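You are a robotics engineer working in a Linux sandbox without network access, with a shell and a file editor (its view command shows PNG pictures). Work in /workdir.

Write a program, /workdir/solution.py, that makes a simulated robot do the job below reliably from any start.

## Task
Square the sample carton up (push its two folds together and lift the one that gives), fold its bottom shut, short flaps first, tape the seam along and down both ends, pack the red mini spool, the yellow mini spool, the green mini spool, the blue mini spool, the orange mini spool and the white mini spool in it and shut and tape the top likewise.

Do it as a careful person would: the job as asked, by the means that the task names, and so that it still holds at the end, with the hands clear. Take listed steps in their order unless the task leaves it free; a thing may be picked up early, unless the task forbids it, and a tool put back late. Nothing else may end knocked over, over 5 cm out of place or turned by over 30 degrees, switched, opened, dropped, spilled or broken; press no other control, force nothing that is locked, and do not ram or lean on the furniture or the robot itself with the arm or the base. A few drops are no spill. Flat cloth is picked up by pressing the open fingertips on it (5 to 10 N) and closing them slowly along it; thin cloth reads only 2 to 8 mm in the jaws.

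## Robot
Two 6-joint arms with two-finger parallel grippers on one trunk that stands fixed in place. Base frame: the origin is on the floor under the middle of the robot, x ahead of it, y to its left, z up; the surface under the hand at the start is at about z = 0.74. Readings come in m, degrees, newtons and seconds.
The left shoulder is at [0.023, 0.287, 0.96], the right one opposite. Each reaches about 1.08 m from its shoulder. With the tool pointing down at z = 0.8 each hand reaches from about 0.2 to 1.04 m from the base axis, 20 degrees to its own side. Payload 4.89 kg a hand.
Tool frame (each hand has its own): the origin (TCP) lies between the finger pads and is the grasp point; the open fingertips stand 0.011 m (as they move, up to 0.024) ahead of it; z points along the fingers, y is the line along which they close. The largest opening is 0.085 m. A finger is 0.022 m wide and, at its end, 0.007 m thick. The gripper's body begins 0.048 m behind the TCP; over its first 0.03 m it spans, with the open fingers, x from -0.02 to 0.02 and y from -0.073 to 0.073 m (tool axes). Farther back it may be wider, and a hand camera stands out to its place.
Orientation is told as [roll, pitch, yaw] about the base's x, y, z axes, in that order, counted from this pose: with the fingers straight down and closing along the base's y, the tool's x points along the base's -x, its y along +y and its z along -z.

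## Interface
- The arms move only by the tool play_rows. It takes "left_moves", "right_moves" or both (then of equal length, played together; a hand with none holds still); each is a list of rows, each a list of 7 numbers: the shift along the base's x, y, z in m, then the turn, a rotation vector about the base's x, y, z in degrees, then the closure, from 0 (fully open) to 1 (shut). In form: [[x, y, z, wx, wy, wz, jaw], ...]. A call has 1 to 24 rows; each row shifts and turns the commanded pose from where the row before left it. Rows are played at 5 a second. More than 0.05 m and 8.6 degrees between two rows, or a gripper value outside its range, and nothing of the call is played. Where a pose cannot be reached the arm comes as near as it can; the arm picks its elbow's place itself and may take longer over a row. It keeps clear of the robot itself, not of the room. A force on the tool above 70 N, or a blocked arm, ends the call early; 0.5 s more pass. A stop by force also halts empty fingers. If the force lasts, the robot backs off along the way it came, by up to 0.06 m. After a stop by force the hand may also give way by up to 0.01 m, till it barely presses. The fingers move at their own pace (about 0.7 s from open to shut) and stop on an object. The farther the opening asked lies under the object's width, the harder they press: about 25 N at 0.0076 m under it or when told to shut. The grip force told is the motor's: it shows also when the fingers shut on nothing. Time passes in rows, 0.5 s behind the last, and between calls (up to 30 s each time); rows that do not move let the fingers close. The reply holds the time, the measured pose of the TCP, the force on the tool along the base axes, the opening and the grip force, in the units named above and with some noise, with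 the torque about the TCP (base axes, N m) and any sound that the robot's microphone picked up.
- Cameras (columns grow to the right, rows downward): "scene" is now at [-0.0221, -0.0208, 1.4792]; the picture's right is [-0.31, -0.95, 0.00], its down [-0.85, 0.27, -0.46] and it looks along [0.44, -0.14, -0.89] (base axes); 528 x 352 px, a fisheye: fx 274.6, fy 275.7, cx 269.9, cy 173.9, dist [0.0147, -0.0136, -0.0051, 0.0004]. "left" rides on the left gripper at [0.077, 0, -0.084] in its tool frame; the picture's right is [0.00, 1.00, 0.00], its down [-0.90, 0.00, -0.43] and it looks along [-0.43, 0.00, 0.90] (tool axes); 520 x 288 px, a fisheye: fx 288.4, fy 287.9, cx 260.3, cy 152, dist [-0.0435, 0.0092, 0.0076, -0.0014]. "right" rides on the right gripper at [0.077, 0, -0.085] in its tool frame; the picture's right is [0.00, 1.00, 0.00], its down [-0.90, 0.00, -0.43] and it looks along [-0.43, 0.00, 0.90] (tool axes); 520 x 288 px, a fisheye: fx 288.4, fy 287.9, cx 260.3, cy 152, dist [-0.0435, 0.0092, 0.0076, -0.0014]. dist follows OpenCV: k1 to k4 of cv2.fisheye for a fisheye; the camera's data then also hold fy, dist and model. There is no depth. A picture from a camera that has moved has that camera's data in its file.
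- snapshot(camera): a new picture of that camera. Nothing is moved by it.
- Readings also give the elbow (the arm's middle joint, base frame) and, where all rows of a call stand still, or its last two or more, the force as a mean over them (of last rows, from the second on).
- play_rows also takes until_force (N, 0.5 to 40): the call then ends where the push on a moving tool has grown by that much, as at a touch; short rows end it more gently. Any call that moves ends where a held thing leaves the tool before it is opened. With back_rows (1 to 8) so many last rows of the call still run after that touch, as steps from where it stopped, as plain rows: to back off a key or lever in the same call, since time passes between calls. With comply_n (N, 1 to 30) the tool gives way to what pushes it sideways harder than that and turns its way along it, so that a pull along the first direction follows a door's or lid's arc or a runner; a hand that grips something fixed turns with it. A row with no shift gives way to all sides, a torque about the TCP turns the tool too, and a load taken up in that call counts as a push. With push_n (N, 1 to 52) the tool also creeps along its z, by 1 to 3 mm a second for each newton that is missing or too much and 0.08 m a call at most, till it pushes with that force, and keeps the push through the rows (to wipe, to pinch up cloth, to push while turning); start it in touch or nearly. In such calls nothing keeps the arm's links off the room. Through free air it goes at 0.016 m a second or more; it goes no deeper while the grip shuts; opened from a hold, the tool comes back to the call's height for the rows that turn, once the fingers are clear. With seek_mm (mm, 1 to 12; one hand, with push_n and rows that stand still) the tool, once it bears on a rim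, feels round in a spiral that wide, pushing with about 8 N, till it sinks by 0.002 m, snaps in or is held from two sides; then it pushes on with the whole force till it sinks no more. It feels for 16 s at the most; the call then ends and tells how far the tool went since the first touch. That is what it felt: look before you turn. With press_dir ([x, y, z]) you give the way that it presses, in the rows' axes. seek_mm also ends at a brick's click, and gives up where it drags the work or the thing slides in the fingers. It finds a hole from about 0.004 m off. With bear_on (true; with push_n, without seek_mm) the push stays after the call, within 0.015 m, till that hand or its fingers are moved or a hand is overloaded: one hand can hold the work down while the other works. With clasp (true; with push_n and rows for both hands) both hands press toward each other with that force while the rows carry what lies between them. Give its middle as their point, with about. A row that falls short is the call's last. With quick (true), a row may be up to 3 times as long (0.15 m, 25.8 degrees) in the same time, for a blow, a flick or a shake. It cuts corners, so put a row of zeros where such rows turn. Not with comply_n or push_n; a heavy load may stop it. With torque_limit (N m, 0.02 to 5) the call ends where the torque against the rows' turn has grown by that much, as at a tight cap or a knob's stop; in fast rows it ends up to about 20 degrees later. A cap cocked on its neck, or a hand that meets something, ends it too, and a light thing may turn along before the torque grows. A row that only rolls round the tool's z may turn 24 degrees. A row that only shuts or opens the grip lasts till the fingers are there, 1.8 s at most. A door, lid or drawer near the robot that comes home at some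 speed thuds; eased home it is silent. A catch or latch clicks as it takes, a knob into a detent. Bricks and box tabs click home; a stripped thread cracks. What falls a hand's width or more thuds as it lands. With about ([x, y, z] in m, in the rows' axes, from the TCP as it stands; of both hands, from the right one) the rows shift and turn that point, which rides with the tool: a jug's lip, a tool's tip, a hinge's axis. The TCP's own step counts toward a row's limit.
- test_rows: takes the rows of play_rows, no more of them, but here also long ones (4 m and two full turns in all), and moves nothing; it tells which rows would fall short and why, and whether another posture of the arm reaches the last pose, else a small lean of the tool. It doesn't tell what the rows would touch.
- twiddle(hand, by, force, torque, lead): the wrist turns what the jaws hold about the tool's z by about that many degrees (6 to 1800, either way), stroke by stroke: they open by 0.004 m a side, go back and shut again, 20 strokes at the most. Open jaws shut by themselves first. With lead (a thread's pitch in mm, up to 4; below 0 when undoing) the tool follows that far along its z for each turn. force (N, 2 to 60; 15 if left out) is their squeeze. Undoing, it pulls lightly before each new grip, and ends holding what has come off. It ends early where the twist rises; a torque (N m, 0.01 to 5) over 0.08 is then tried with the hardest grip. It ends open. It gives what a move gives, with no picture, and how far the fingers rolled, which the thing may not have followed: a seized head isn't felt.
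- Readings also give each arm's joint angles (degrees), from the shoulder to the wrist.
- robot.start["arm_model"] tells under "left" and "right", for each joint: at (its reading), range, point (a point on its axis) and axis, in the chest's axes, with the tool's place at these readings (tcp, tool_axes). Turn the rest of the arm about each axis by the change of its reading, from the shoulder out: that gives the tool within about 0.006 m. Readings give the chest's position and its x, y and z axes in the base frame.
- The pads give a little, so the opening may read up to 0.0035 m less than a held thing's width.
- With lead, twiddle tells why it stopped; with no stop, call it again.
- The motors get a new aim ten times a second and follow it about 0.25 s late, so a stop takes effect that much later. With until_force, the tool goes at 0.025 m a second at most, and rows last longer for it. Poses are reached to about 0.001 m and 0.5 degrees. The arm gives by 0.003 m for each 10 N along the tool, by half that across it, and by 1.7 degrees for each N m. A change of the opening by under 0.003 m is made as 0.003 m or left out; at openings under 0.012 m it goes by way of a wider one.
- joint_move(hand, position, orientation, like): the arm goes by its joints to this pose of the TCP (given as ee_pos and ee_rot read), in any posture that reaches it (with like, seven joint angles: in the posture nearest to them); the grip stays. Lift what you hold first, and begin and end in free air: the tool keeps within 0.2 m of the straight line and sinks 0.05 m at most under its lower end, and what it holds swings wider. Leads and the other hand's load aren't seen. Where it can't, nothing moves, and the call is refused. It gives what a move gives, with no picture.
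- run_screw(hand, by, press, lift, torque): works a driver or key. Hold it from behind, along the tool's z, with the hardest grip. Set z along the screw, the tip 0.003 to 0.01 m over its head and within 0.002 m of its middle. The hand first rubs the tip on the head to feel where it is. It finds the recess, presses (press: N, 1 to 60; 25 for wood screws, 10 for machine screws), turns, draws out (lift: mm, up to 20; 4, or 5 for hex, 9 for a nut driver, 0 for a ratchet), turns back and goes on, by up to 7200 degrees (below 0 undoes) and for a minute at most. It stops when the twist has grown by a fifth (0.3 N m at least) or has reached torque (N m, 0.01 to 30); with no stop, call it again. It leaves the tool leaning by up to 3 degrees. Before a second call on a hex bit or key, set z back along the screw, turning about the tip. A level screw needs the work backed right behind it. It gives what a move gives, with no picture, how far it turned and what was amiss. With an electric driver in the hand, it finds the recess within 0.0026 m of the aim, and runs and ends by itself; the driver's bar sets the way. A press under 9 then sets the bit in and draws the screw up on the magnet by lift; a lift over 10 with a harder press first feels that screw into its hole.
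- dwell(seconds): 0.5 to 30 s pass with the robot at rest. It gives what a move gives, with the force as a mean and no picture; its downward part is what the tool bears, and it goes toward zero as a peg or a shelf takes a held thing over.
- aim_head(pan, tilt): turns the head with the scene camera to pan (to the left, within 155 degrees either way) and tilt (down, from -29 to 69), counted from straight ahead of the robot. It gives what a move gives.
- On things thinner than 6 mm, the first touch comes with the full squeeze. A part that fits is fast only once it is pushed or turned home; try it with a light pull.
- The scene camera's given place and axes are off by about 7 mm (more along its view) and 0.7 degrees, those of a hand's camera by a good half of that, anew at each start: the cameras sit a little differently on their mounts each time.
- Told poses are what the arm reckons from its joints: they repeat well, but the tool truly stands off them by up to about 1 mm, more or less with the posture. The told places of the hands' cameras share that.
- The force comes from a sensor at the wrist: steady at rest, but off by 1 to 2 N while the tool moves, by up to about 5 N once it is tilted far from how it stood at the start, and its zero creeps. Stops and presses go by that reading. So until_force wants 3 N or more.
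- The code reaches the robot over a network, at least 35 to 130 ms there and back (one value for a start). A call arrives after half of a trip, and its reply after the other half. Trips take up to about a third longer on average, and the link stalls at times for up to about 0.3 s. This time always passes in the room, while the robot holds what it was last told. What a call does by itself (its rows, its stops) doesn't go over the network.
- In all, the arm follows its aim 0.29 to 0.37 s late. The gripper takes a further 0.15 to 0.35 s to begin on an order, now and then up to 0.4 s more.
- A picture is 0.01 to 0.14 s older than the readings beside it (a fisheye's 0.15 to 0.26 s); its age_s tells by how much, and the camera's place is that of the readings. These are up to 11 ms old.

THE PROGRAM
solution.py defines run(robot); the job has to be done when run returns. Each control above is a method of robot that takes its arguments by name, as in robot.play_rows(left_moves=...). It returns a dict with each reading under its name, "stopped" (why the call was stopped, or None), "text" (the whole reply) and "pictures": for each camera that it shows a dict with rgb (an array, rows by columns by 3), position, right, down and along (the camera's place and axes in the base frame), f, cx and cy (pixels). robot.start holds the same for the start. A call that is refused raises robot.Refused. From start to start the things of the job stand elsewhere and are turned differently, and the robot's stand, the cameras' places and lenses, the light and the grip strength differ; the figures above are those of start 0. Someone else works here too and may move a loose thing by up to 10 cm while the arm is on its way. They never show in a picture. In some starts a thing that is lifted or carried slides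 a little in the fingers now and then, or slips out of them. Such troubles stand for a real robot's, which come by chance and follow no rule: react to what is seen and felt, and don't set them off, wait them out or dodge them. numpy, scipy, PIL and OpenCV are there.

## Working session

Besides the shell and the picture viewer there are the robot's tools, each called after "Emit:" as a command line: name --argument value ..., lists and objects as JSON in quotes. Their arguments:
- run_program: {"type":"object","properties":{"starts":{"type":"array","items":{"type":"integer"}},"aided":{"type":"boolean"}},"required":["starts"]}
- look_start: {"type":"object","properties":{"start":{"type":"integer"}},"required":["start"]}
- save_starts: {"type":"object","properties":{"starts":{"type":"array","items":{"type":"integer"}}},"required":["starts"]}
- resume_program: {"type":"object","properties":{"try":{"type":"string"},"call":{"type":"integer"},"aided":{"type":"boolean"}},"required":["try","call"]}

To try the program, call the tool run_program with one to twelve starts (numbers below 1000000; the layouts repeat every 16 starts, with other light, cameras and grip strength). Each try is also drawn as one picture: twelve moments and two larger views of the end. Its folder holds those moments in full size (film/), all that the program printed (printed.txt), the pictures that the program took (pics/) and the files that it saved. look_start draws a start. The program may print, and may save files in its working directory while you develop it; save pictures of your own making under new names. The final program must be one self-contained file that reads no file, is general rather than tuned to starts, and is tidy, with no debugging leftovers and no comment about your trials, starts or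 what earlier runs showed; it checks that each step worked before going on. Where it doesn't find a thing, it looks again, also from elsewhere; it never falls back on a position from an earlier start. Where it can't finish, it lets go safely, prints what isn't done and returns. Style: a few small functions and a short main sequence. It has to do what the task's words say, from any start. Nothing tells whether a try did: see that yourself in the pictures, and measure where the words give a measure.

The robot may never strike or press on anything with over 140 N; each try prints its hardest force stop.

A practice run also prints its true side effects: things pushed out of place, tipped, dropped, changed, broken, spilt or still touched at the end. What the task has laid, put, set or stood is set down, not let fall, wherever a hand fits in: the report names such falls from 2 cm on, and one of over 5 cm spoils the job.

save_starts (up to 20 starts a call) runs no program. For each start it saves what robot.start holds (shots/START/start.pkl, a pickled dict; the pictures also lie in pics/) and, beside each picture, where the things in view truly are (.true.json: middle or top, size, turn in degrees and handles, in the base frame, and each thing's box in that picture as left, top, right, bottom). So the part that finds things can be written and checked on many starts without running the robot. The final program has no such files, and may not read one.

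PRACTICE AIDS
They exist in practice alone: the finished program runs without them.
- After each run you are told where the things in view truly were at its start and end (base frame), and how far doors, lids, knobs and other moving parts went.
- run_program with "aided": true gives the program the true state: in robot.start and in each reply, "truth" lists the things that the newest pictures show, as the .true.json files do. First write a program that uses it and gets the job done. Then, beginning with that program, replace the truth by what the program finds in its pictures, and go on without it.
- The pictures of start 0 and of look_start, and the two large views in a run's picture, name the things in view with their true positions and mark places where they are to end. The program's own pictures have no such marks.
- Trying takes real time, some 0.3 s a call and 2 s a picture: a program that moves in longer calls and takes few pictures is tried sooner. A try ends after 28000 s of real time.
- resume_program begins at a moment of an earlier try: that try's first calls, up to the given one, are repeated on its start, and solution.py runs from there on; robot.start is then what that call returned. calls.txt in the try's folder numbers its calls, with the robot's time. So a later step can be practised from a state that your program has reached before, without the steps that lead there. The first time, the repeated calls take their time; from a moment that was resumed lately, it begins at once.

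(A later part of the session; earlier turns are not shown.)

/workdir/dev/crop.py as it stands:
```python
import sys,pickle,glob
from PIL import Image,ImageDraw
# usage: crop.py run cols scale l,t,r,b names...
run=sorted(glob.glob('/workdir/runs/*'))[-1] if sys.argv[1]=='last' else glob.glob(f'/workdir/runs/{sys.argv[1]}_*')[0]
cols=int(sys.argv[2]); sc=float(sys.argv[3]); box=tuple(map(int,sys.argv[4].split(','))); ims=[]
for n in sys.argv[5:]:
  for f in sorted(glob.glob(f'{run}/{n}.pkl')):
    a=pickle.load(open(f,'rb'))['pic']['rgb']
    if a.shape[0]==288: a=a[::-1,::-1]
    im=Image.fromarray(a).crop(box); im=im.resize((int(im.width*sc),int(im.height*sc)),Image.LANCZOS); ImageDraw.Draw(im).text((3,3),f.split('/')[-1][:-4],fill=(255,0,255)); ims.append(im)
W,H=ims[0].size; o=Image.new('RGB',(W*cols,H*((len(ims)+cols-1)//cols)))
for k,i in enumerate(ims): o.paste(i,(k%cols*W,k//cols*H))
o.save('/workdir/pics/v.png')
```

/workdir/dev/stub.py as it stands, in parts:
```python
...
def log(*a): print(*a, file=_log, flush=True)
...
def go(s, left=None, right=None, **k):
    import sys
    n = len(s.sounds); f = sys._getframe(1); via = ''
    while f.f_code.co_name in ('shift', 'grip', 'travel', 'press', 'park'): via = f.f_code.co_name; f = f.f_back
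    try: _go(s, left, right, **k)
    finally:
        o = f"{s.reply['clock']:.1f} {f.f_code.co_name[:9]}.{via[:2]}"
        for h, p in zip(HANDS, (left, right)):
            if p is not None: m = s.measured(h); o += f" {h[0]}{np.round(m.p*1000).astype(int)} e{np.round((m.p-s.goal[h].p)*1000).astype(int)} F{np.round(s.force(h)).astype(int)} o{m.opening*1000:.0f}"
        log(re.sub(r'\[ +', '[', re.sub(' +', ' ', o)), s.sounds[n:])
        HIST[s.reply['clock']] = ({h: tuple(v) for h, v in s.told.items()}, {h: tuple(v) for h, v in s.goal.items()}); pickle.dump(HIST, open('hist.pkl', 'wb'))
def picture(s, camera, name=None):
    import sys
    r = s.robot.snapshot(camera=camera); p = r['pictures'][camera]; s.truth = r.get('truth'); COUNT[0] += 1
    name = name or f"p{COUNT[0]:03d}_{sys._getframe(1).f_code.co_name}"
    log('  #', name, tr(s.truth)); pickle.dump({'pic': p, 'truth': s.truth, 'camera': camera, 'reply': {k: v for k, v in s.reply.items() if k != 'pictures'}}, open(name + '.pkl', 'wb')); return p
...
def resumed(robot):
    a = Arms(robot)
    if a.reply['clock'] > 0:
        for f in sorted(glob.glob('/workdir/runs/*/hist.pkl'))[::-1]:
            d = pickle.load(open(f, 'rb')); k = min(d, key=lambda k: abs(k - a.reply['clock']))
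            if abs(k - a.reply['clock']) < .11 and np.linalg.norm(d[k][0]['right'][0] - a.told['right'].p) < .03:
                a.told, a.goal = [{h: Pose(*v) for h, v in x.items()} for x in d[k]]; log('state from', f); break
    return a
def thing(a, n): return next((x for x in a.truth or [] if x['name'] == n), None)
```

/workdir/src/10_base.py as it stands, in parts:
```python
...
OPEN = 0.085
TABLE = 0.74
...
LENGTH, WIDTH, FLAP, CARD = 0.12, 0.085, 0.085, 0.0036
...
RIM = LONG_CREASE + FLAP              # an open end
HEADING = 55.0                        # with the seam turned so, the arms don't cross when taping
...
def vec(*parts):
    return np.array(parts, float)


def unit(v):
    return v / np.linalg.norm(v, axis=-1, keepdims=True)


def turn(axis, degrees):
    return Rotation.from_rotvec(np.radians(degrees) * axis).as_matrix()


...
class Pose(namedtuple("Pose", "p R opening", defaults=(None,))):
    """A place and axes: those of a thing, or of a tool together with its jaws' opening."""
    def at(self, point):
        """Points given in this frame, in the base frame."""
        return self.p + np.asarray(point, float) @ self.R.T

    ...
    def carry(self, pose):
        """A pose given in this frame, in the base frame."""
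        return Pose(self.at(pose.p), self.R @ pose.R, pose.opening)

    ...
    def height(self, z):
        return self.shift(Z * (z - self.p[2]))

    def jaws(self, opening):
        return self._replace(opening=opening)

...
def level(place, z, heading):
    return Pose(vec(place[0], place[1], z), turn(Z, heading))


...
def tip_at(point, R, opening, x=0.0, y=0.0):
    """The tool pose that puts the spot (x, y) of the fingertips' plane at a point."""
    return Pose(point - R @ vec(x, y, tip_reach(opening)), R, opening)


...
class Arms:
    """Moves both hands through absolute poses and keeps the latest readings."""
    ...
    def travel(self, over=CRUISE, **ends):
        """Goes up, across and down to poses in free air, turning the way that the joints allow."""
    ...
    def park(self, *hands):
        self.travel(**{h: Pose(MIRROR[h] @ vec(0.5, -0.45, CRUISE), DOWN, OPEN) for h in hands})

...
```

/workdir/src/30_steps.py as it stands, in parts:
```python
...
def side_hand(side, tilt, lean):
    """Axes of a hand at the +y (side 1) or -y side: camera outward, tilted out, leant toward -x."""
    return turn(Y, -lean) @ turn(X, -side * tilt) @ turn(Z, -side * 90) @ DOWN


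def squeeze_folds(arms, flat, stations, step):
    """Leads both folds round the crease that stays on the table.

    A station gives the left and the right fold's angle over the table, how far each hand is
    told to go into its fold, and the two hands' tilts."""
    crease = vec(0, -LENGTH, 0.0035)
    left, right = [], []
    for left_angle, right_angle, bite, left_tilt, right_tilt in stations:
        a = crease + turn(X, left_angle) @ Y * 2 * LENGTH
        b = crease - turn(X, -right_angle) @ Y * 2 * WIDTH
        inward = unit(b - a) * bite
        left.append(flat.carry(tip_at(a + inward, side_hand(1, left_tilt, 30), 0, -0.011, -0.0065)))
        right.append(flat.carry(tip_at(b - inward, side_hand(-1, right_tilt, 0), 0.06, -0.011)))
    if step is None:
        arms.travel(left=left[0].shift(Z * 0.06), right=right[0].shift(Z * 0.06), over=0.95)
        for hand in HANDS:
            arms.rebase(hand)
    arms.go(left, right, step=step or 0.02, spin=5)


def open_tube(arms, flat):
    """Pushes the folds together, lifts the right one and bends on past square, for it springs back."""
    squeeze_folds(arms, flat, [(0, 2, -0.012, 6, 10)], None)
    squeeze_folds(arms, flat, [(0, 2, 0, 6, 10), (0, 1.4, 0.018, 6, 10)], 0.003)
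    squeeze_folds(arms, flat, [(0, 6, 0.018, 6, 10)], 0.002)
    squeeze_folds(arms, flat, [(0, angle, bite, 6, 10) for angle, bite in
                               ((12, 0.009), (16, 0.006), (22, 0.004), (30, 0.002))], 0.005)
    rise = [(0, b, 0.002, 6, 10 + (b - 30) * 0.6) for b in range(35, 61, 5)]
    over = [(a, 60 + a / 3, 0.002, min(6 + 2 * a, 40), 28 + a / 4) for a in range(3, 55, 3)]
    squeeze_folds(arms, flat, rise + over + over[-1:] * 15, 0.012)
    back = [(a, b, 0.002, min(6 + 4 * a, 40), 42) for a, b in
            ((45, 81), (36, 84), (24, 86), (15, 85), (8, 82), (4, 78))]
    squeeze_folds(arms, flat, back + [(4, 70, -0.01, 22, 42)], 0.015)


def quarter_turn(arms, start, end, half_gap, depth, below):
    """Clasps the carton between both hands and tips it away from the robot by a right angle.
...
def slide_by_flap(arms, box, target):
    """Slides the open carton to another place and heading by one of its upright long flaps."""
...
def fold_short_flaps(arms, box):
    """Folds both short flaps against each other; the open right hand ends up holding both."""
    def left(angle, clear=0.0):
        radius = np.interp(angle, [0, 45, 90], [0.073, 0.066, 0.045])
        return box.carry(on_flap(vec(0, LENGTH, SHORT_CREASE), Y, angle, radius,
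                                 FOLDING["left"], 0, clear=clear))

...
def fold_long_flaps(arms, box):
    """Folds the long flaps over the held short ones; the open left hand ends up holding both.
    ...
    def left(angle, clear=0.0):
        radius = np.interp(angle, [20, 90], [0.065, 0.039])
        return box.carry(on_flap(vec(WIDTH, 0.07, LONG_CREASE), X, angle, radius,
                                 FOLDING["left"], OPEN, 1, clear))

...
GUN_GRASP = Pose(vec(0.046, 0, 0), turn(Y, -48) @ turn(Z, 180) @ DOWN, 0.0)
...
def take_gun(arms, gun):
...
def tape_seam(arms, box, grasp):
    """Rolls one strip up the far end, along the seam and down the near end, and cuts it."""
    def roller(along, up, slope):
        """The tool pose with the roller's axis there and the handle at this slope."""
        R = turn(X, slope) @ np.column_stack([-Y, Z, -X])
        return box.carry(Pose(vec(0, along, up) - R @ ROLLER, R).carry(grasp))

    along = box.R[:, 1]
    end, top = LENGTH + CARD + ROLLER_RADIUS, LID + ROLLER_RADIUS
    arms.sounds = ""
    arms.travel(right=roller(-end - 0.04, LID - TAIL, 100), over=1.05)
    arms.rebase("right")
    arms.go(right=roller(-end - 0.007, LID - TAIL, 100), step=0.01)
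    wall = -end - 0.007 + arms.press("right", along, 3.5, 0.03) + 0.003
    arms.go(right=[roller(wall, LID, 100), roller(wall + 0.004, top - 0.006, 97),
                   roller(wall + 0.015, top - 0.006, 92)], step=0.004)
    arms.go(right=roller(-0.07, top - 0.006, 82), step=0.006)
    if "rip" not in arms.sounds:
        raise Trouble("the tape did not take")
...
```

View /workdir/pics/v.png

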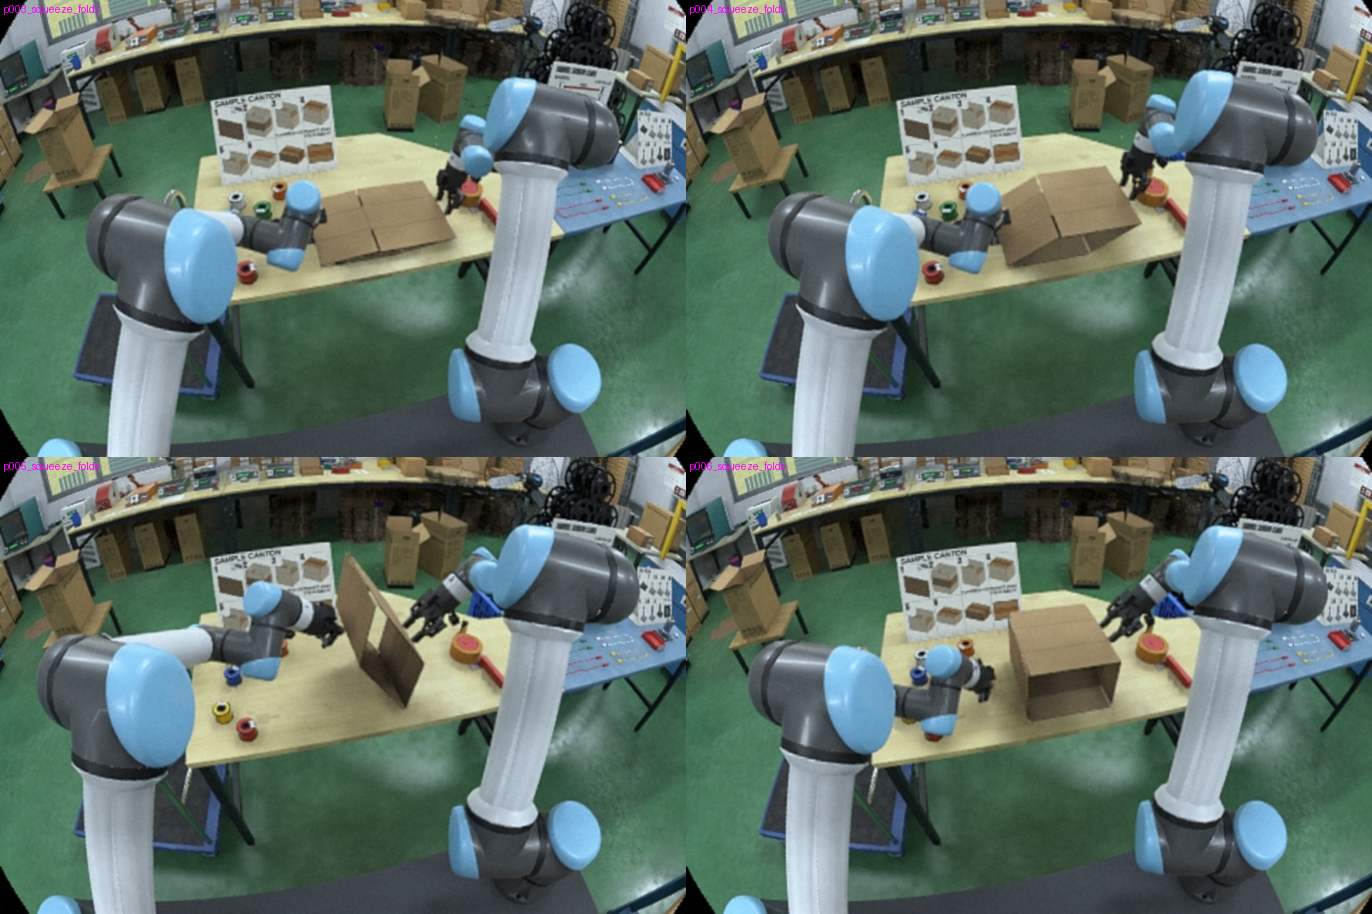

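```bash
cd /workdir
python3 - <<'E'
import re
s=open('src/30_steps.py').read()
s=s.replace("""        left.append(flat.carry(tip_at(a + inward, side_hand(1, left_tilt, 30), 0, -0.011, -0.0065)))
""","""        leaning = turn(X, -left_tilt) @ side_hand(1, 0, 30)
        left.append(flat.carry(tip_at(a + inward, leaning, 0, -0.011, -0.0065)))
""")
s=s.replace("over = [(a, 60 + a / 3, 0.002,","over = [(a, 60 + a / 3.6, 0.002,")
s=s.replace("((45, 81), (36, 84), (24, 86), (15, 85), (8, 82), (4, 78))]","((45, 81), (36, 84), (24, 86), (15, 85), (8, 82), (3, 79), (2, 74))]").replace("back + [(4, 70, -0.01, 22, 42)], 0.015","back + [(2, 68, -0.01, 14, 42)], 0.01")
open('src/30_steps.py','w').write(s)
E
cat >> dev/stub.py <<'E'
def true_box(a, heading, look=True):
    """middle of the walls and the heading nearest to the expected one"""
    if look: a.picture('scene', f"p{COUNT[0]+1:03d}_box")
    f, k = thing(a, 'sample carton'), thing(a, 'sample carton back wall')
    l, r = thing(a, 'sample carton left wall'), thing(a, 'sample carton right wall')
    p = (vec(*f['centre']) + vec(*k['centre'])) / 2 if k else (vec(*l['centre']) + vec(*r['centre'])) / 2
    ax = next(x for x in a.truth if re.search('(front|back) (top|bottom) flap', x['name']))['axis']
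    h = np.degrees(np.arctan2(ax[1], ax[0])) - 90
    h = heading + (h - heading + 90) % 180 - 90
    log('  true box', p, round(h, 1)); return Pose(p, turn(Z, h))
E
cat > dev/t1.py <<'E'
def run(robot):
    a = resumed(robot); robot.aim_head(pan=-14, tilt=45)
    flat = level((.725,-.215), TABLE, 0)
    open_tube(a, flat)
    tube = true_box(a, 0)
    work = (.68,-.225)
    quarter_turn(a, tube, level(work, TABLE+RIM, 0), LENGTH+CARD, RIM, WIDTH+CARD); b = true_box(a, 0)
    a.park('left')
    box = level(work, TABLE+RIM, HEADING)
    slide_by_flap(a, b, box); box = true_box(a, 55)
    fold_short_flaps(a, box); true_box(a, 55)
    fold_long_flaps(a, box); true_box(a, 55)
E
dev/build t1
```

```text
(no output)
```

Emit:
run_program --starts '[8]' --aided true

```text
start 8: the program ran to its end; ended at 117 s after 42 calls; force stops 0; side effects: sample carton back bottom is still touched; sample carton front bottom is still touched; picture: runs/029_start8/film.png
truly, at the start (base frame, m): sample carton middle [0.725, -0.215, 0.742], turned -90.0 degrees; mini spool middle [0.602, 0.102, 0.759], turned 5.0 degrees; sample carton inside top [0.68, -0.215, 0.828], turned -90.0 degrees; mini spool middle [0.677, 0.169, 0.759], turned 82.0 degrees; mini spool middle [0.834, 0.042, 0.759], turned -109.0 degrees; mini spool middle [0.819, 0.137, 0.759], turned 52.0 degrees; mini spool middle [0.919, -0.021, 0.759], turned -143.0 degrees; mini spool middle [0.903, 0.124, 0.759], turned -7.0 degrees; sample carton left bottom flap middle [0.635, -0.18, 0.749], turned to 0.0 degrees (shut 90.0, open 0.0); sample carton front bottom flap middle [0.631, -0.215, 0.742], turned to 0.0 degrees (shut 90.0, open 0.0); sample carton left wall middle [0.725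, -0.18, 0.749], turned to 2.0 degrees (shut 90.0, open 0.0); sample carton back bottom flap middle [0.631, -0.385, 0.752], turned to 0.0 degrees (shut 90.0, open 0.0); sample carton back wall middle [0.725, -0.385, 0.752], turned to 178.0 degrees (shut 90.0, open 0.0); sample carton left top flap middle [0.815, -0.18, 0.749], turned to 0.0 degrees (shut 90.0, open 0.0); sample carton front top flap middle [0.819, -0.215, 0.742], turned to 0.0 degrees (shut 90.0, open 0.0); sample carton back top flap middle [0.819, -0.385, 0.752], turned to 0.0 degrees (shut 90.0, open 0.0)
truly, at the end (base frame, m): sample carton middle [0.651, -0.313, 0.876], turned -34.0 degrees; mini spool middle [0.602, 0.102, 0.759], turned 5.0 degrees; sample carton inside top [0.7, -0.241, 0.921], turned -34.0 degrees; mini spool middle [0.677, 0.169, 0.759], turned 82.0 degrees; mini spool middle [0.834, 0.042, 0.759], turned -109.0 degrees; mini spool middle [0.819, 0.137, 0.759], turned 52.0 degrees; mini spool middle [0.919, -0.021, 0.759], turned -143.0 degrees; mini spool middle [0.903, 0.124, 0.759], turned -7.0 degrees; sample carton left bottom flap middle [0.634, -0.193, 0.923], turned to 90.0 degrees (shut 90.0, open 0.0); sample carton left wall middle [0.597, -0.17, 0.876], turned to 92.1 degrees (shut 90.0, open 0.0); sample carton back bottom flap middle [0.72, -0.201, 0.927], turned to 90.3 degrees (shut 90.0, open 0.0); sample carton front bottom flap middle [0.676, -0.277, 0.927], turned to 90.3 degrees (shut 90.0, open 0.0); sample carton right bottom flap middle [0.762, -0.285, 0.923], turned to 90.0 degrees (shut 90.0, open 0.0); sample carton back wall middle [0.744, -0.166, 0.876], turned to 87.9 degrees (shut 90.0, open 0.0); sample carton left top flap middle [0.597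, -0.17, 0.786], turned to 0.0 degrees (shut 90.0, open 0.0); sample carton right wall middle [0.798, -0.308, 0.876], turned to 92.1 degrees (shut 90.0, open 0.0)
truly, parts that move: sample carton left bottom flap turns from 90 (shut) to 0 (open) degrees: 0 at the start, 0 to 91.8 on the way, 90 at the end; sample carton front bottom flap turns from 90 (shut) to 0 (open) degrees: 0 at the start, -1.5 to 90.3 on the way, 90.3 at the end; sample carton left wall turns from 90 (shut) to 0 (open) degrees: 2 at the start, 2 to 130.6 on the way, 92.1 at the end; sample carton back bottom flap turns from 90 (shut) to 0 (open) degrees: 0 at the start, 0 to 90.3 on the way, 90.3 at the end; sample carton back wall turns from 90 (shut) to 0 (open) degrees: 178 at the start, 49.4 to 178 on the way, 87.9 at the end; sample carton left top flap turns from 90 (shut) to 0 (open) degrees: 0 at the start, 0 to 0 on the way, 0 at the end; sample carton front top flap turns from 90 (shut) to 0 (open) degrees: 0 at the start, 0 to 1 on the way, 0.1 at the end; sample carton back top flap turns from 90 (shut) to 0 (open) degrees: 0 at the start, 0 to 1.2 on the way, 1.2 at the end
```

```bash
cd /workdir && dev/lg 5
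```

```text
17.4 squeeze_f. l[719 -82 766] e[0 2 -1] F[0 4 -3] o0 r[725 -497 846] e[0 -2 1] F[1 -7 1] o60 
32.2 squeeze_f. l[719 -173 948] e[0 0 0] F[-1 -1 -4] o0 r[724 -398 915] e[-1 -1 0] F[1 -4 1] o60 
39.9 squeeze_f. l[719 -70 767] e[0 -1 0] F[0 -2 -2] o0 r[724 -429 912] e[-1 -1 0] F[1 -3 0] o60 
  # p001_box lw=78 ton[0.725, -0.22, 0.742] y-90 t0
  true box [ 0.725 -0.237  0.827] 0.0
45.0 quarter_t.tr l[725 -73 827] e[0 0 1] F[-1 -3 -4] o85 r[726 -400 827] e[1 1 0] F[1 -4 -1] o85 
47.0 quarter_t. l[725 -98 827] e[0 3 1] F[-2 6 -5] o85 r[726 -375 827] e[0 -2 0] F[1 -12 0] o85 
51.9 quarter_t. l[680 -86 897] e[1 3 1] F[-1 9 -1] o85 r[681 -363 896] e[2 -1 0] F[1 -12 1] o86 
54.9 quarter_t. l[680 -61 876] e[0 0 0] F[-1 0 0] o85 r[680 -388 876] e[1 1 0] F[1 -2 1] o85 
  # p002_box lw=89 ton[0.595, -0.223, 0.876] y-89 t90
  true box [ 0.682  -0.2235  0.876 ] 0.6
60.1 run.pa l[500 450 1080] e[0 0 0] F[0 -1 0] o85 
69.0 slide_by_.tr r[597 -225 1004] e[1 -1 0] F[0 0 0] o50 
70.6 slide_by_.gr r[597 -225 1004] e[1 -1 0] F[0 0 0] o4 
73.8 slide_by_. r[632 -297 1004] e[1 -1 0] F[0 0 0] o4 
75.4 slide_by_.gr r[632 -297 1004] e[1 -1 0] F[0 0 0] o40 
76.6 slide_by_.sh r[631 -297 1064] e[1 -1 0] F[0 0 0] o40 
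  # p003_box lw=76 ton[0.629, -0.296, 0.876] y-35 t90
  true box [ 0.6935 -0.2375  0.876 ] 55.2
81.2 fold_shor.tr l[551 -140 1014] e[-1 0 0] F[-1 -2 -2] o0 r[780 -300 1006] e[1 0 0] F[1 -2 0] o85 
88.2 fold_shor. l[620 -187 949] e[0 0 0] F[0 -3 -2] o0 r[694 -240 937] e[2 0 3] F[3 -3 5] o86 
  # p004_box lw=88 ton[0.633, -0.303, 0.876] y-37 t90 lbf=91 rbf=91
  true box [ 0.688  -0.2355  0.876 ] 53.1
90.7 fold_long. l[652 -103 995] e[-1 0 0] F[-1 -2 -5] o40 
92.3 fold_long.gr l[652 -103 995] e[-1 1 0] F[-2 -1 -5] o4 
95.5 fold_long. l[617 -152 962] e[-2 0 0] F[-4 -1 -5] o4 
97.9 fold_long. r[625 -337 1011] e[1 1 0] F[1 -1 0] o85 
102.9 fold_long. r[708 -285 942] e[1 2 5] F[-3 2 12] o86 
104.9 fold_long. l[632 -132 986] e[-1 -1 -1] F[0 -5 -5] o4 
106.3 fold_long.gr l[632 -132 987] e[-1 0 1] F[-1 -3 -5] o20 
109.7 fold_long. l[653 -161 1003] e[-1 0 0] F[-1 -2 -3] o85 
112.8 fold_long. l[630 -195 942] e[-1 -1 11] F[0 -5 14] o87 
114.2 fold_long.sh r[709 -287 1036] e[1 0 0] F[1 -1 -1] o85 
115.2 fold_long.pr l[630 -195 941] e[-1 -1 13] F[0 -4 18] o87 
117.1 fold_long.pr l[630 -195 941] e[-1 -1 15] F[-1 -3 24] o88 
  # p005_box lw=92 ton[0.651, -0.313, 0.876] y-34 t90 Kbf=90 lbf=90 fbf=90
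  true box [ 0.6975 -0.2395  0.876 ] 55.2
```

```bash
cd /workdir
tail -3 runs/029*/calls.txt | cut -c1-150
cat > dev/t2.py <<'E'
def run(robot):
    a = resumed(robot)
    box = level((.6975,-.2395), .876, 56)
    gun = level((.738,-.638), .769, 5); gun = gun._replace(p=gun.at((-.0935,-.0175,0)))
    a.travel(right=gun.carry(GUN_GRASP).jaws(.05).height(.95))
    take_gun(a, gun); a.picture('right')
    g=Arms.go
    def go(s,*x,**k):
        try: g(s,*x,**k)
        finally:
            import sys
            if sys._getframe(1).f_code.co_name in('tape_seam','travel'): s.picture('scene')
    Arms.go=go
    try: tape_seam(a, box, GUN_GRASP)
    except Trouble as e: log(e)
    a.picture('scene')
E
sed -i "s/in ('shift', 'grip',/in ('go', 'shift', 'grip',/" dev/stub.py; dev/build t2
```

```text
40 115.2 s play_rows
41 117.1 s play_rows
42 117.2 s snapshot
```

Emit:
resume_program --try "runs/029_start8" --call 41 --aided true

```text
start 8: the program ran to its end; ended at 151 s after 23 calls; force stops 0; side effects: sample carton back bottom is still touched; sample carton front bottom is still touched; carton gun is still touched; picture: runs/030_start8/film.png
truly, at the start (base frame, m): sample carton middle [0.725, -0.215, 0.742], turned -90.0 degrees; mini spool middle [0.602, 0.102, 0.759], turned 5.0 degrees; sample carton inside top [0.68, -0.215, 0.828], turned -90.0 degrees; mini spool middle [0.677, 0.169, 0.759], turned 82.0 degrees; mini spool middle [0.834, 0.042, 0.759], turned -109.0 degrees; mini spool middle [0.819, 0.137, 0.759], turned 52.0 degrees; mini spool middle [0.919, -0.021, 0.759], turned -143.0 degrees; mini spool middle [0.903, 0.124, 0.759], turned -7.0 degrees; sample carton left bottom flap middle [0.635, -0.18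, 0.749], turned to 0.0 degrees (shut 90.0, open 0.0); sample carton front bottom flap middle [0.631, -0.215, 0.742], turned to 0.0 degrees (shut 90.0, open 0.0); sample carton left wall middle [0.725, -0.18, 0.749], turned to 2.0 degrees (shut 90.0, open 0.0); sample carton back bottom flap middle [0.631, -0.385, 0.752], turned to 0.0 degrees (shut 90.0, open 0.0); sample carton back wall middle [0.725, -0.385, 0.752], turned to 178.0 degrees (shut 90.0, open 0.0); sample carton left top flap middle [0.815, -0.18, 0.749], turned to 0.0 degrees (shut 90.0, open 0.0); sample carton front top flap middle [0.819, -0.215, 0.742], turned to 0.0 degrees (shut 90.0, open 0.0); sample carton back top flap middle [0.819, -0.385, 0.752], turned to 0.0 degrees (shut 90.0, open 0.0)
truly, at the end (base frame, m): sample carton middle [0.652, -0.311, 0.876], turned -34.0 degrees; mini spool middle [0.602, 0.102, 0.759], turned 5.0 degrees; sample carton inside top [0.701, -0.239, 0.921], turned -34.0 degrees; mini spool middle [0.677, 0.169, 0.759], turned 82.0 degrees; mini spool middle [0.834, 0.042, 0.759], turned -109.0 degrees; mini spool middle [0.819, 0.137, 0.759], turned 52.0 degrees; mini spool middle [0.919, -0.021, 0.759], turned -143.0 degrees; mini spool middle [0.903, 0.124, 0.759], turned -7.0 degrees; sample carton left bottom flap middle [0.635, -0.192, 0.923], turned to 90.0 degrees (shut 90.0, open 0.0); red tape gun middle [0.835, -0.325, 1.014], turned 153.0 degrees; sample carton left wall middle [0.598, -0.169, 0.876], turned to 92.0 degrees (shut 90.0, open 0.0); sample carton back bottom flap middle [0.721, -0.2, 0.927], turned to 90.3 degrees (shut 90.0, open 0.0); sample carton front bottom flap middle [0.677, -0.275, 0.927], turned to 90.3 degrees (shut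 90.0, open 0.0); sample carton back wall middle [0.745, -0.164, 0.876], turned to 88.0 degrees (shut 90.0, open 0.0); sample carton left top flap middle [0.598, -0.169, 0.786], turned to 0.0 degrees (shut 90.0, open 0.0); sample carton right bottom flap middle [0.763, -0.283, 0.923], turned to 90.0 degrees (shut 90.0, open 0.0)
truly, parts that move: sample carton left bottom flap turns from 90 (shut) to 0 (open) degrees: 0 at the start, 0 to 91.8 on the way, 90 at the end; sample carton front bottom flap turns from 90 (shut) to 0 (open) degrees: 0 at the start, -1.5 to 90.3 on the way, 90.3 at the end; sample carton left wall turns from 90 (shut) to 0 (open) degrees: 2 at the start, 2 to 130.6 on the way, 92 at the end; sample carton back bottom flap turns from 90 (shut) to 0 (open) degrees: 0 at the start, 0 to 90.3 on the way, 90.3 at the end; sample carton back wall turns from 90 (shut) to 0 (open) degrees: 178 at the start, 49.4 to 178 on the way, 88 at the end; sample carton left top flap turns from 90 (shut) to 0 (open) degrees: 0 at the start, 0 to 0 on the way, 0 at the end; sample carton front top flap turns from 90 (shut) to 0 (open) degrees: 0 at the start, -0.4 to 1 on the way, 0.1 at the end; sample carton back top flap turns from 90 (shut) to 0 (open) degrees: 0 at the start, 0 to 2.5 on the way, 2.5 at the end
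```

```bash
cd /workdir && dev/lg
```

```text
state from /workdir/runs/029_start8/hist.pkl
121.2 run.tr r[692 -660 950] e[0 0 0] F[0 -1 -2] o50 
123.2 take_gun.tr r[692 -659 830] e[0 1 1] F[0 -2 -1] o50 
125.0 take_gun. r[692 -660 769] e[0 0 0] F[1 -1 1] o50 
126.6 take_gun.gr r[692 -660 769] e[0 0 0] F[-1 -1 1] o23 
128.8 take_gun.sh r[692 -659 868] e[0 0 -1] F[0 -1 -6] o24 
  # p001_run lw=92 ton[0.652, -0.312, 0.876] y-34 t90 gun[0.739, -0.639, 0.868] y5 t0 Kbf=90 lbf=90 fbf=90
138.0 tape_seam.tr r[896 -374 1058] e[-1 0 4] F[2 -3 5] o39  rip
  # p002_go lw=92 ton[0.652, -0.311, 0.876] y-34 t90 gun[0.893, -0.359, 1.019] y147 t88 Kbf=90 lbf=90 fbf=90 Ktf=2
139.7 tape_seam.go r[869 -356 1054] e[0 -1 1] F[3 -3 8] o39  rip
  # p003_go lw=92 ton[0.652, -0.311, 0.876] y-34 t90 gun[0.863, -0.343, 1.015] y152 t82 Kbf=90 lbf=90 fbf=90
140.8 tape_seam.pr r[867 -355 1054] e[0 -1 1] F[3 -4 8] o40  rip
141.9 tape_seam.pr r[864 -354 1054] e[0 -2 1] F[3 -4 8] o40 
142.9 tape_seam.pr r[862 -352 1054] e[1 -2 0] F[3 -4 8] o40 
143.9 tape_seam.pr r[860 -350 1054] e[1 -2 1] F[3 -4 7] o40 
144.9 tape_seam.pr r[857 -348 1054] e[0 -1 1] F[3 -4 8] o40 
145.9 tape_seam.pr r[855 -346 1054] e[0 -1 1] F[3 -4 6] o40 
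146.9 tape_seam.pr r[852 -345 1054] e[1 -2 1] F[3 -4 6] o40  rip
147.9 tape_seam.pr r[850 -343 1054] e[1 -1 0] F[3 -4 8] o40 
148.9 tape_seam.pr r[847 -341 1054] e[0 -1 1] F[3 -4 7] o40 
150.0 tape_seam.pr r[845 -339 1054] e[1 -1 1] F[3 -4 7] o40 
151.0 tape_seam.pr r[842 -338 1054] e[0 -1 1] F[3 -4 7] o40 
the right hand found nothing to press on
  # p004_run lw=92 ton[0.652, -0.311, 0.876] y-34 t90 gun[0.835, -0.325, 1.014] y153 t80 Kbf=90 lbf=90 fbf=90
```

```bash
cd /workdir && python3 dev/crop.py last 2 2.5 130,20,400,230 'p002*' 'p004*'; cat dev/e9.py dev/e10.py; grep -n "def gunR" -A6 /tmp/k.py
```

```text
def run(robot):
    b=Bot(robot)
    c=V(.675,-.23,.876); U=V(0,1,0); W=V(1,0,0); Z=V(0,0,1)
    def S(a,lift=0): return [flap(c+s*U*.12+Z*.047,s*U,a,np.interp(a,[0,90,130,160],[.07,.06,.045,.025]),rot((1,0,0),-s*np.interp(a,[90,130,150],[30,20,5]))@frame((0,0,-1),(s,0,0)),0,lift) for s in(1,-1)]
    both(b,[S(0,.025)])
    for a in(0,4,8,12,20,30,45,60,75,90): both(b,[S(a)],speed=.006)
    both(b,[S(a) for a in range(100,131,10)],speed=.012); b.snap('scene','a0')
    for i in range(3):
        r=robot.dwell(seconds=10); log(r['left_ft_force'],r['right_ft_force'])
    both(b,[S(a) for a in range(120,39,-10)],speed=.012); b.snap('scene','a1')
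    both(b,[S(a) for a in range(50,131,10)],speed=.012)
    for a in(136,142,148,154,160):
        both(b,[S(a)],speed=.004); b.snap('scene','b1')
        if b.last['left_ft_force'][2]>10: break
    both(b,[S(a) for a in range(130,39,-10)],speed=.012); b.snap('scene','a2')
def run(robot):
    b=Bot(robot); b.sync('left'); b.sync('right')
    by(b,'right',V(0,.02,.14)); by(b,'right',V(0,-.35,.02))
    b.snap('left','a0')
    jmove(b,left=cam_pose((.80,-.03,.97),(.665,-.155,.90),(1,-1,0))); b.snap('left','a1')
    jmove(b,left=cam_pose((.66,-.12,1.1),(.665,-.155,.90),(1,0,0))); b.snap('left','a2')
    jmove(b,left=cam_pose((.66,.0,1.0),(.665,-.155,.90),(1,0,0))); b.snap('left','a3')
    b.snap('scene','a4'); log(b.truth)
93:def gunR(az,phi):
94-    zg=-rot((0,0,1),az)@V(1,0,0); tr_=rot((0,0,1),az)@V(0,1,0); ph=np.radians(phi)
95-    xg=-(tr_*np.cos(ph)+V(0,0,1)*np.sin(ph)); return np.column_stack([xg,np.cross(zg,xg),zg])
96-MIR=np.diag([1.,-1.,1.])
97-def fk(h,q):
98-    """q: 6 angles deg -> points list, R"""
99-    q1,q2,q3,q4,q5,q6=q
```

View /workdir/pics/v.png

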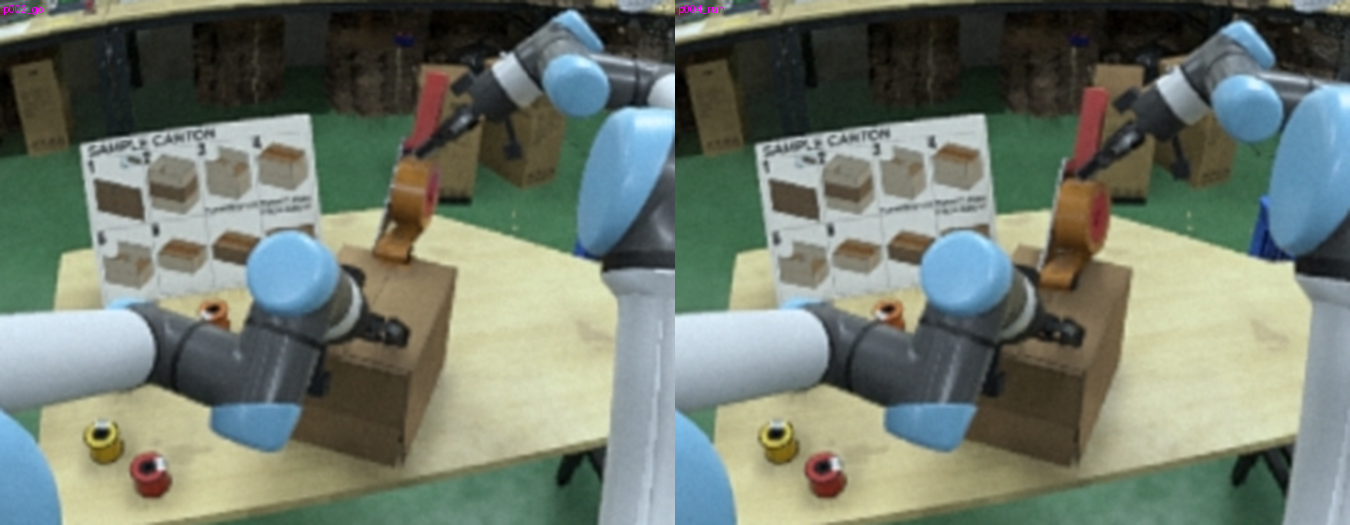

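```bash
cd /workdir && sed -i 's/LID - TAIL, 100), over=1.05)/LID - TAIL, 100), over=box.p[2] + 0.29)/' src/30_steps.py && sed -i "s/in('tape_seam','travel'): s.picture/in('tape_seam',): s.picture/" dev/t2.py && dev/build t2
```

```text
(no output)
```

Emit:
resume_program --try "runs/029_start8" --call 41 --aided true

```text
start 8: the program ran to its end; ended at 189 s after 40 calls; force stops 0; side effects: carton gun is still touched; picture: runs/031_start8/film.png
truly, at the start (base frame, m): sample carton middle [0.725, -0.215, 0.742], turned -90.0 degrees; mini spool middle [0.602, 0.102, 0.759], turned 5.0 degrees; sample carton inside top [0.68, -0.215, 0.828], turned -90.0 degrees; mini spool middle [0.677, 0.169, 0.759], turned 82.0 degrees; mini spool middle [0.834, 0.042, 0.759], turned -109.0 degrees; mini spool middle [0.819, 0.137, 0.759], turned 52.0 degrees; mini spool middle [0.919, -0.021, 0.759], turned -143.0 degrees; mini spool middle [0.903, 0.124, 0.759], turned -7.0 degrees; sample carton left bottom flap middle [0.635, -0.18, 0.749], turned to 0.0 degrees (shut 90.0, open 0.0); sample carton front bottom flap middle [0.631, -0.215, 0.742], turned to 0.0 degrees (shut 90.0, open 0.0); sample carton left wall middle [0.725, -0.18, 0.749], turned to 2.0 degrees (shut 90.0, open 0.0); sample carton back bottom flap middle [0.631, -0.385, 0.752], turned to 0.0 degrees (shut 90.0, open 0.0); sample carton back wall middle [0.725, -0.385, 0.752], turned to 178.0 degrees (shut 90.0, open 0.0); sample carton left top flap middle [0.815, -0.18, 0.749], turned to 0.0 degrees (shut 90.0, open 0.0); sample carton front top flap middle [0.819, -0.215, 0.742], turned to 0.0 degrees (shut 90.0, open 0.0); sample carton back top flap middle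 [0.819, -0.385, 0.752], turned to 0.0 degrees (shut 90.0, open 0.0)
truly, at the end (base frame, m): sample carton middle [0.656, -0.313, 0.876], turned -34.0 degrees; mini spool middle [0.602, 0.102, 0.759], turned 5.0 degrees; sample carton inside top [0.704, -0.241, 0.921], turned -34.0 degrees; mini spool middle [0.677, 0.169, 0.759], turned 82.0 degrees; mini spool middle [0.834, 0.042, 0.759], turned -109.0 degrees; mini spool middle [0.819, 0.137, 0.759], turned 52.0 degrees; mini spool middle [0.919, -0.021, 0.759], turned -143.0 degrees; mini spool middle [0.903, 0.124, 0.759], turned -7.0 degrees; red tape gun middle [0.495, -0.117, 1.111], turned -59.0 degrees; sample carton back bottom flap middle [0.723, -0.201, 0.927], turned to 90.3 degrees (shut 90.0, open 0.0); sample carton left bottom flap middle [0.637, -0.194, 0.923], turned to 90.0 degrees (shut 90.0, open 0.0); sample carton back wall middle [0.747, -0.165, 0.876], turned to 87.9 degrees (shut 90.0, open 0.0); sample carton front bottom flap middle [0.68, -0.277, 0.927], turned to 90.3 degrees (shut 90.0, open 0.0); sample carton left wall middle [0.6, -0.172, 0.876], turned to 92.1 degrees (shut 90.0, open 0.0); sample carton right wall middle [0.803, -0.306, 0.876], turned to 92.1 degrees (shut 90.0, open 0.0); sample carton left top flap middle [0.6, -0.172, 0.787], turned to 0.0 degrees (shut 90.0, open 0.0)
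truly, parts that move: sample carton left bottom flap turns from 90 (shut) to 0 (open) degrees: 0 at the start, 0 to 90 on the way, 90 at the end; sample carton front bottom flap turns from 90 (shut) to 0 (open) degrees: 0 at the start, 0 to 90.3 on the way, 90.3 at the end; sample carton left wall turns from 90 (shut) to 0 (open) degrees: 2 at the start, 2 to 92.1 on the way, 92.1 at the end; sample carton back bottom flap turns from 90 (shut) to 0 (open) degrees: 0 at the start, 0 to 90.3 on the way, 90.3 at the end; sample carton back wall turns from 90 (shut) to 0 (open) degrees: 178 at the start, 87.8 to 178 on the way, 87.9 at the end; sample carton left top flap turns from 90 (shut) to 0 (open) degrees: 0 at the start, 0 to 0 on the way, 0 at the end; sample carton front top flap turns from 90 (shut) to 0 (open) degrees: 0 at the start, -0.2 to 0 on the way, -0.1 at the end; sample carton back top flap turns from 90 (shut) to 0 (open) degrees: 0 at the start, 0 to 0 on the way, 0 at the end
```

```bash
cd /workdir && dev/lg 8
```

```text
138.9 tape_seam.tr r[897 -375 1054] e[0 -1 1] F[1 -3 -4] o24 
140.5 tape_seam.go r[869 -355 1053] e[0 0 0] F[2 -3 -4] o24 
  # p002_go lw=92 ton[0.652, -0.312, 0.876] y-34 t90 gun[0.875, -0.361, 1.002] y151 t89 Kbf=90 lbf=90 fbf=90
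141.7 tape_seam.pr r[867 -353 1053] e[0 0 0] F[2 -3 -5] o24 
142.7 tape_seam.pr r[864 -352 1053] e[0 0 0] F[3 -3 -5] o24 
143.7 tape_seam.pr r[862 -350 1053] e[0 0 0] F[3 -5 -4] o24 
144.7 tape_seam.pr r[859 -349 1054] e[0 0 1] F[5 -5 -4] o24 
145.7 tape_seam.pr r[858 -348 1054] e[1 -1 1] F[6 -5 -4] o23 
152.7 tape_seam.go r[822 -324 1128] e[2 -1 4] F[9 -6 0] o24  rip, rip, rip
  # p003_go lw=92 ton[0.651, -0.312, 0.876] y-34 t90 gun[0.839, -0.336, 1.08] y-60 t88 Kbf=90 lbf=90 fbf=90
156.2 tape_seam.go r[760 -282 1133] e[0 -1 5] F[2 -3 7] o22  rip
  # p004_go lw=92 ton[0.651, -0.312, 0.876] y-34 t90 gun[0.778, -0.298, 1.088] y-58 t86 Kbf=90 lbf=90 fbf=90
159.2 tape_seam.go l[724 -169 975] e[-1 0 1] F[-1 -1 -1] o40 
  # p005_go lw=92 ton[0.651, -0.312, 0.876] y-34 t90 gun[0.778, -0.298, 1.088] y-59 t86 Kbf=90 lbf=90 fbf=90
161.1 tape_seam.go l[724 -169 951] e[-1 -1 5] F[-2 -1 8] o40 
  # p006_go lw=92 ton[0.651, -0.312, 0.876] y-34 t90 gun[0.778, -0.298, 1.088] y-59 t86 Kbf=90 lbf=90 fbf=90
162.2 tape_seam.pr l[724 -169 951] e[-1 -1 8] F[-2 -2 13] o40 
163.2 tape_seam.pr l[724 -169 951] e[-1 0 11] F[-3 -2 18] o40 
164.2 tape_seam.pr l[724 -169 951] e[-1 0 14] F[-3 -2 24] o41 
173.7 tape_seam.go r[510 -115 1095] e[0 -2 3] F[0 -3 1] o22  rip, rip snap
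  # p007_go lw=92 ton[0.652, -0.312, 0.876] y-34 t90 gun[0.547, -0.143, 1.074] y-40 t87 Kbf=90 lbf=90 fbf=90
181.4 tape_seam.go r[472 -89 1003] e[0 -2 3] F[-1 -1 3] o34 
  # p008_go lw=92 ton[0.656, -0.314, 0.876] y-34 t90 gun[0.509, -0.118, 1.012] y-48 t69 Kbf=90 lbf=90 fbf=90
183.0 tape_seam.go r[485 -98 1020] e[0 -2 3] F[0 -1 2] o36 
  # p009_go lw=92 ton[0.656, -0.314, 0.876] y-34 t90 gun[0.522, -0.128, 1.023] y-50 t65 Kbf=90 lbf=90 fbf=90
184.9 tape_seam.go r[464 -84 1127] e[0 -2 1] F[-1 -2 -7] o22 
  # p010_go lw=92 ton[0.656, -0.314, 0.876] y-34 t90 gun[0.496, -0.119, 1.111] y-59 t77 Kbf=90 lbf=90 fbf=90
188.2 tape_seam.sh l[725 -168 997] e[0 0 0] F[0 -1 -1] o40 
  # p011_run lw=92 ton[0.656, -0.313, 0.876] y-34 t90 gun[0.495, -0.117, 1.111] y-59 t77 Kbf=90 lbf=90 fbf=90
```

```bash
cd /workdir && python3 dev/crop.py last 3 2.2 150,20,400,240 'p003*' 'p004*' 'p006*' 'p007*' 'p008*' 'p011*'
```

```text
(no output)
```

View /workdir/pics/v.png

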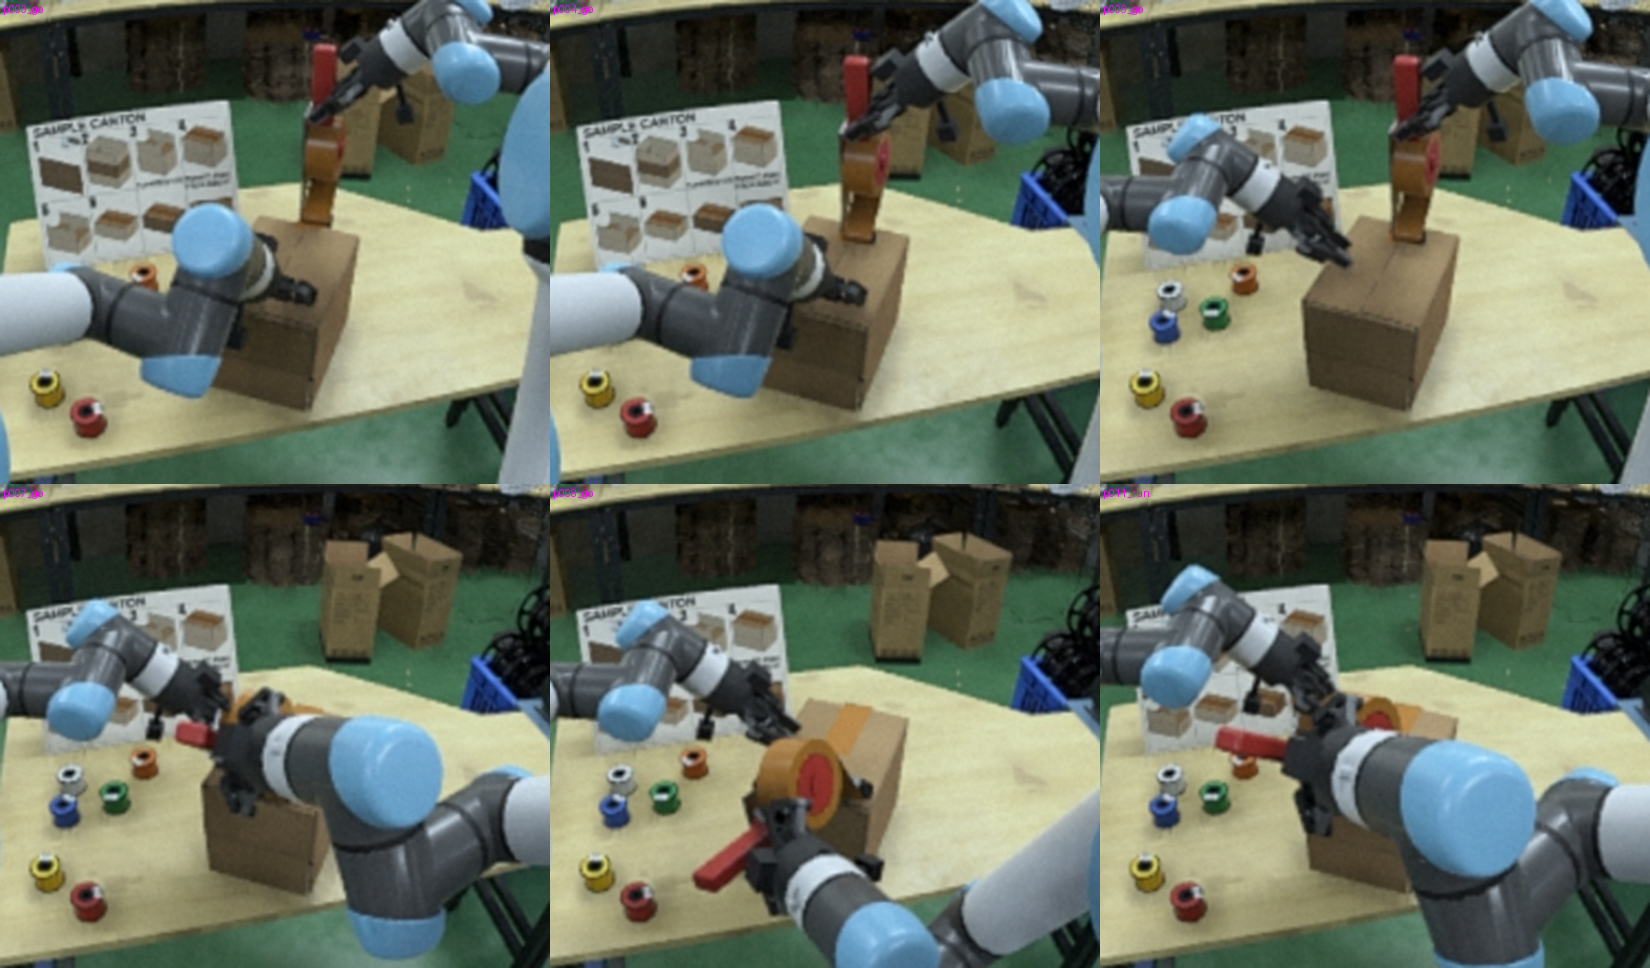

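```bash
cd /workdir && ls runs/031*/film; tail -22 runs/031*/calls.txt | tr '\n' ';'; cat > dev/t3.py <<'E'
def look_from(hand, eye, target, up):
    al = unit(vec(*target) - vec(*eye)); r = unit(np.cross(al, up)); d = np.cross(al, r)
    C = np.column_stack([Y, unit(vec(-.9, 0, -.43)), unit(vec(-.43, 0, .9))])
    R = np.column_stack([r, d, al]) @ C.T
    return Pose(vec(*eye) - R @ vec(.077, 0, -.084), R, OPEN)
def run(robot):
    a = resumed(robot)
    gun = level((.738,-.638), .769, 5); gun = gun._replace(p=gun.at((-.0935,-.0175,0)))
    a.travel(right=gun.carry(GUN_GRASP).height(.95), over=1.165); a.picture('right'); a.picture('scene')
    a.travel(left=look_from('left', (.70,-.2,1.2), (.70,-.24,.93), X)); a.picture('left')
    a.travel(left=look_from('left', (.56,-.14,1.1), (.62,-.19,.92), vec(1,-1,0))); a.picture('left')
E
dev/build t3
```

```text
00_115s.png
01_123s.png
02_141s.png
03_151s.png
04_153s.png
05_159s.png
06_161s.png
07_174s.png
08_182s.png
09_183s.png
10_188s.png
11_189s.png
60 156.2 s play_rows;61 156.3 s snapshot;62 159.2 s play_rows;63 159.3 s snapshot;64 161.1 s play_rows;65 161.2 s snapshot;66 162.2 s play_rows;67 163.2 s play_rows;68 164.2 s play_rows;69 169.9 s play_rows;70 173.7 s play_rows;71 173.8 s snapshot;72 179.4 s play_rows;73 181.4 s play_rows;74 181.6 s snapshot;75 183.0 s play_rows;76 183.1 s snapshot;77 184.9 s play_rows;78 185.0 s snapshot;79 186.2 s play_rows;80 188.2 s play_rows;81 188.5 s snapshot;
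```

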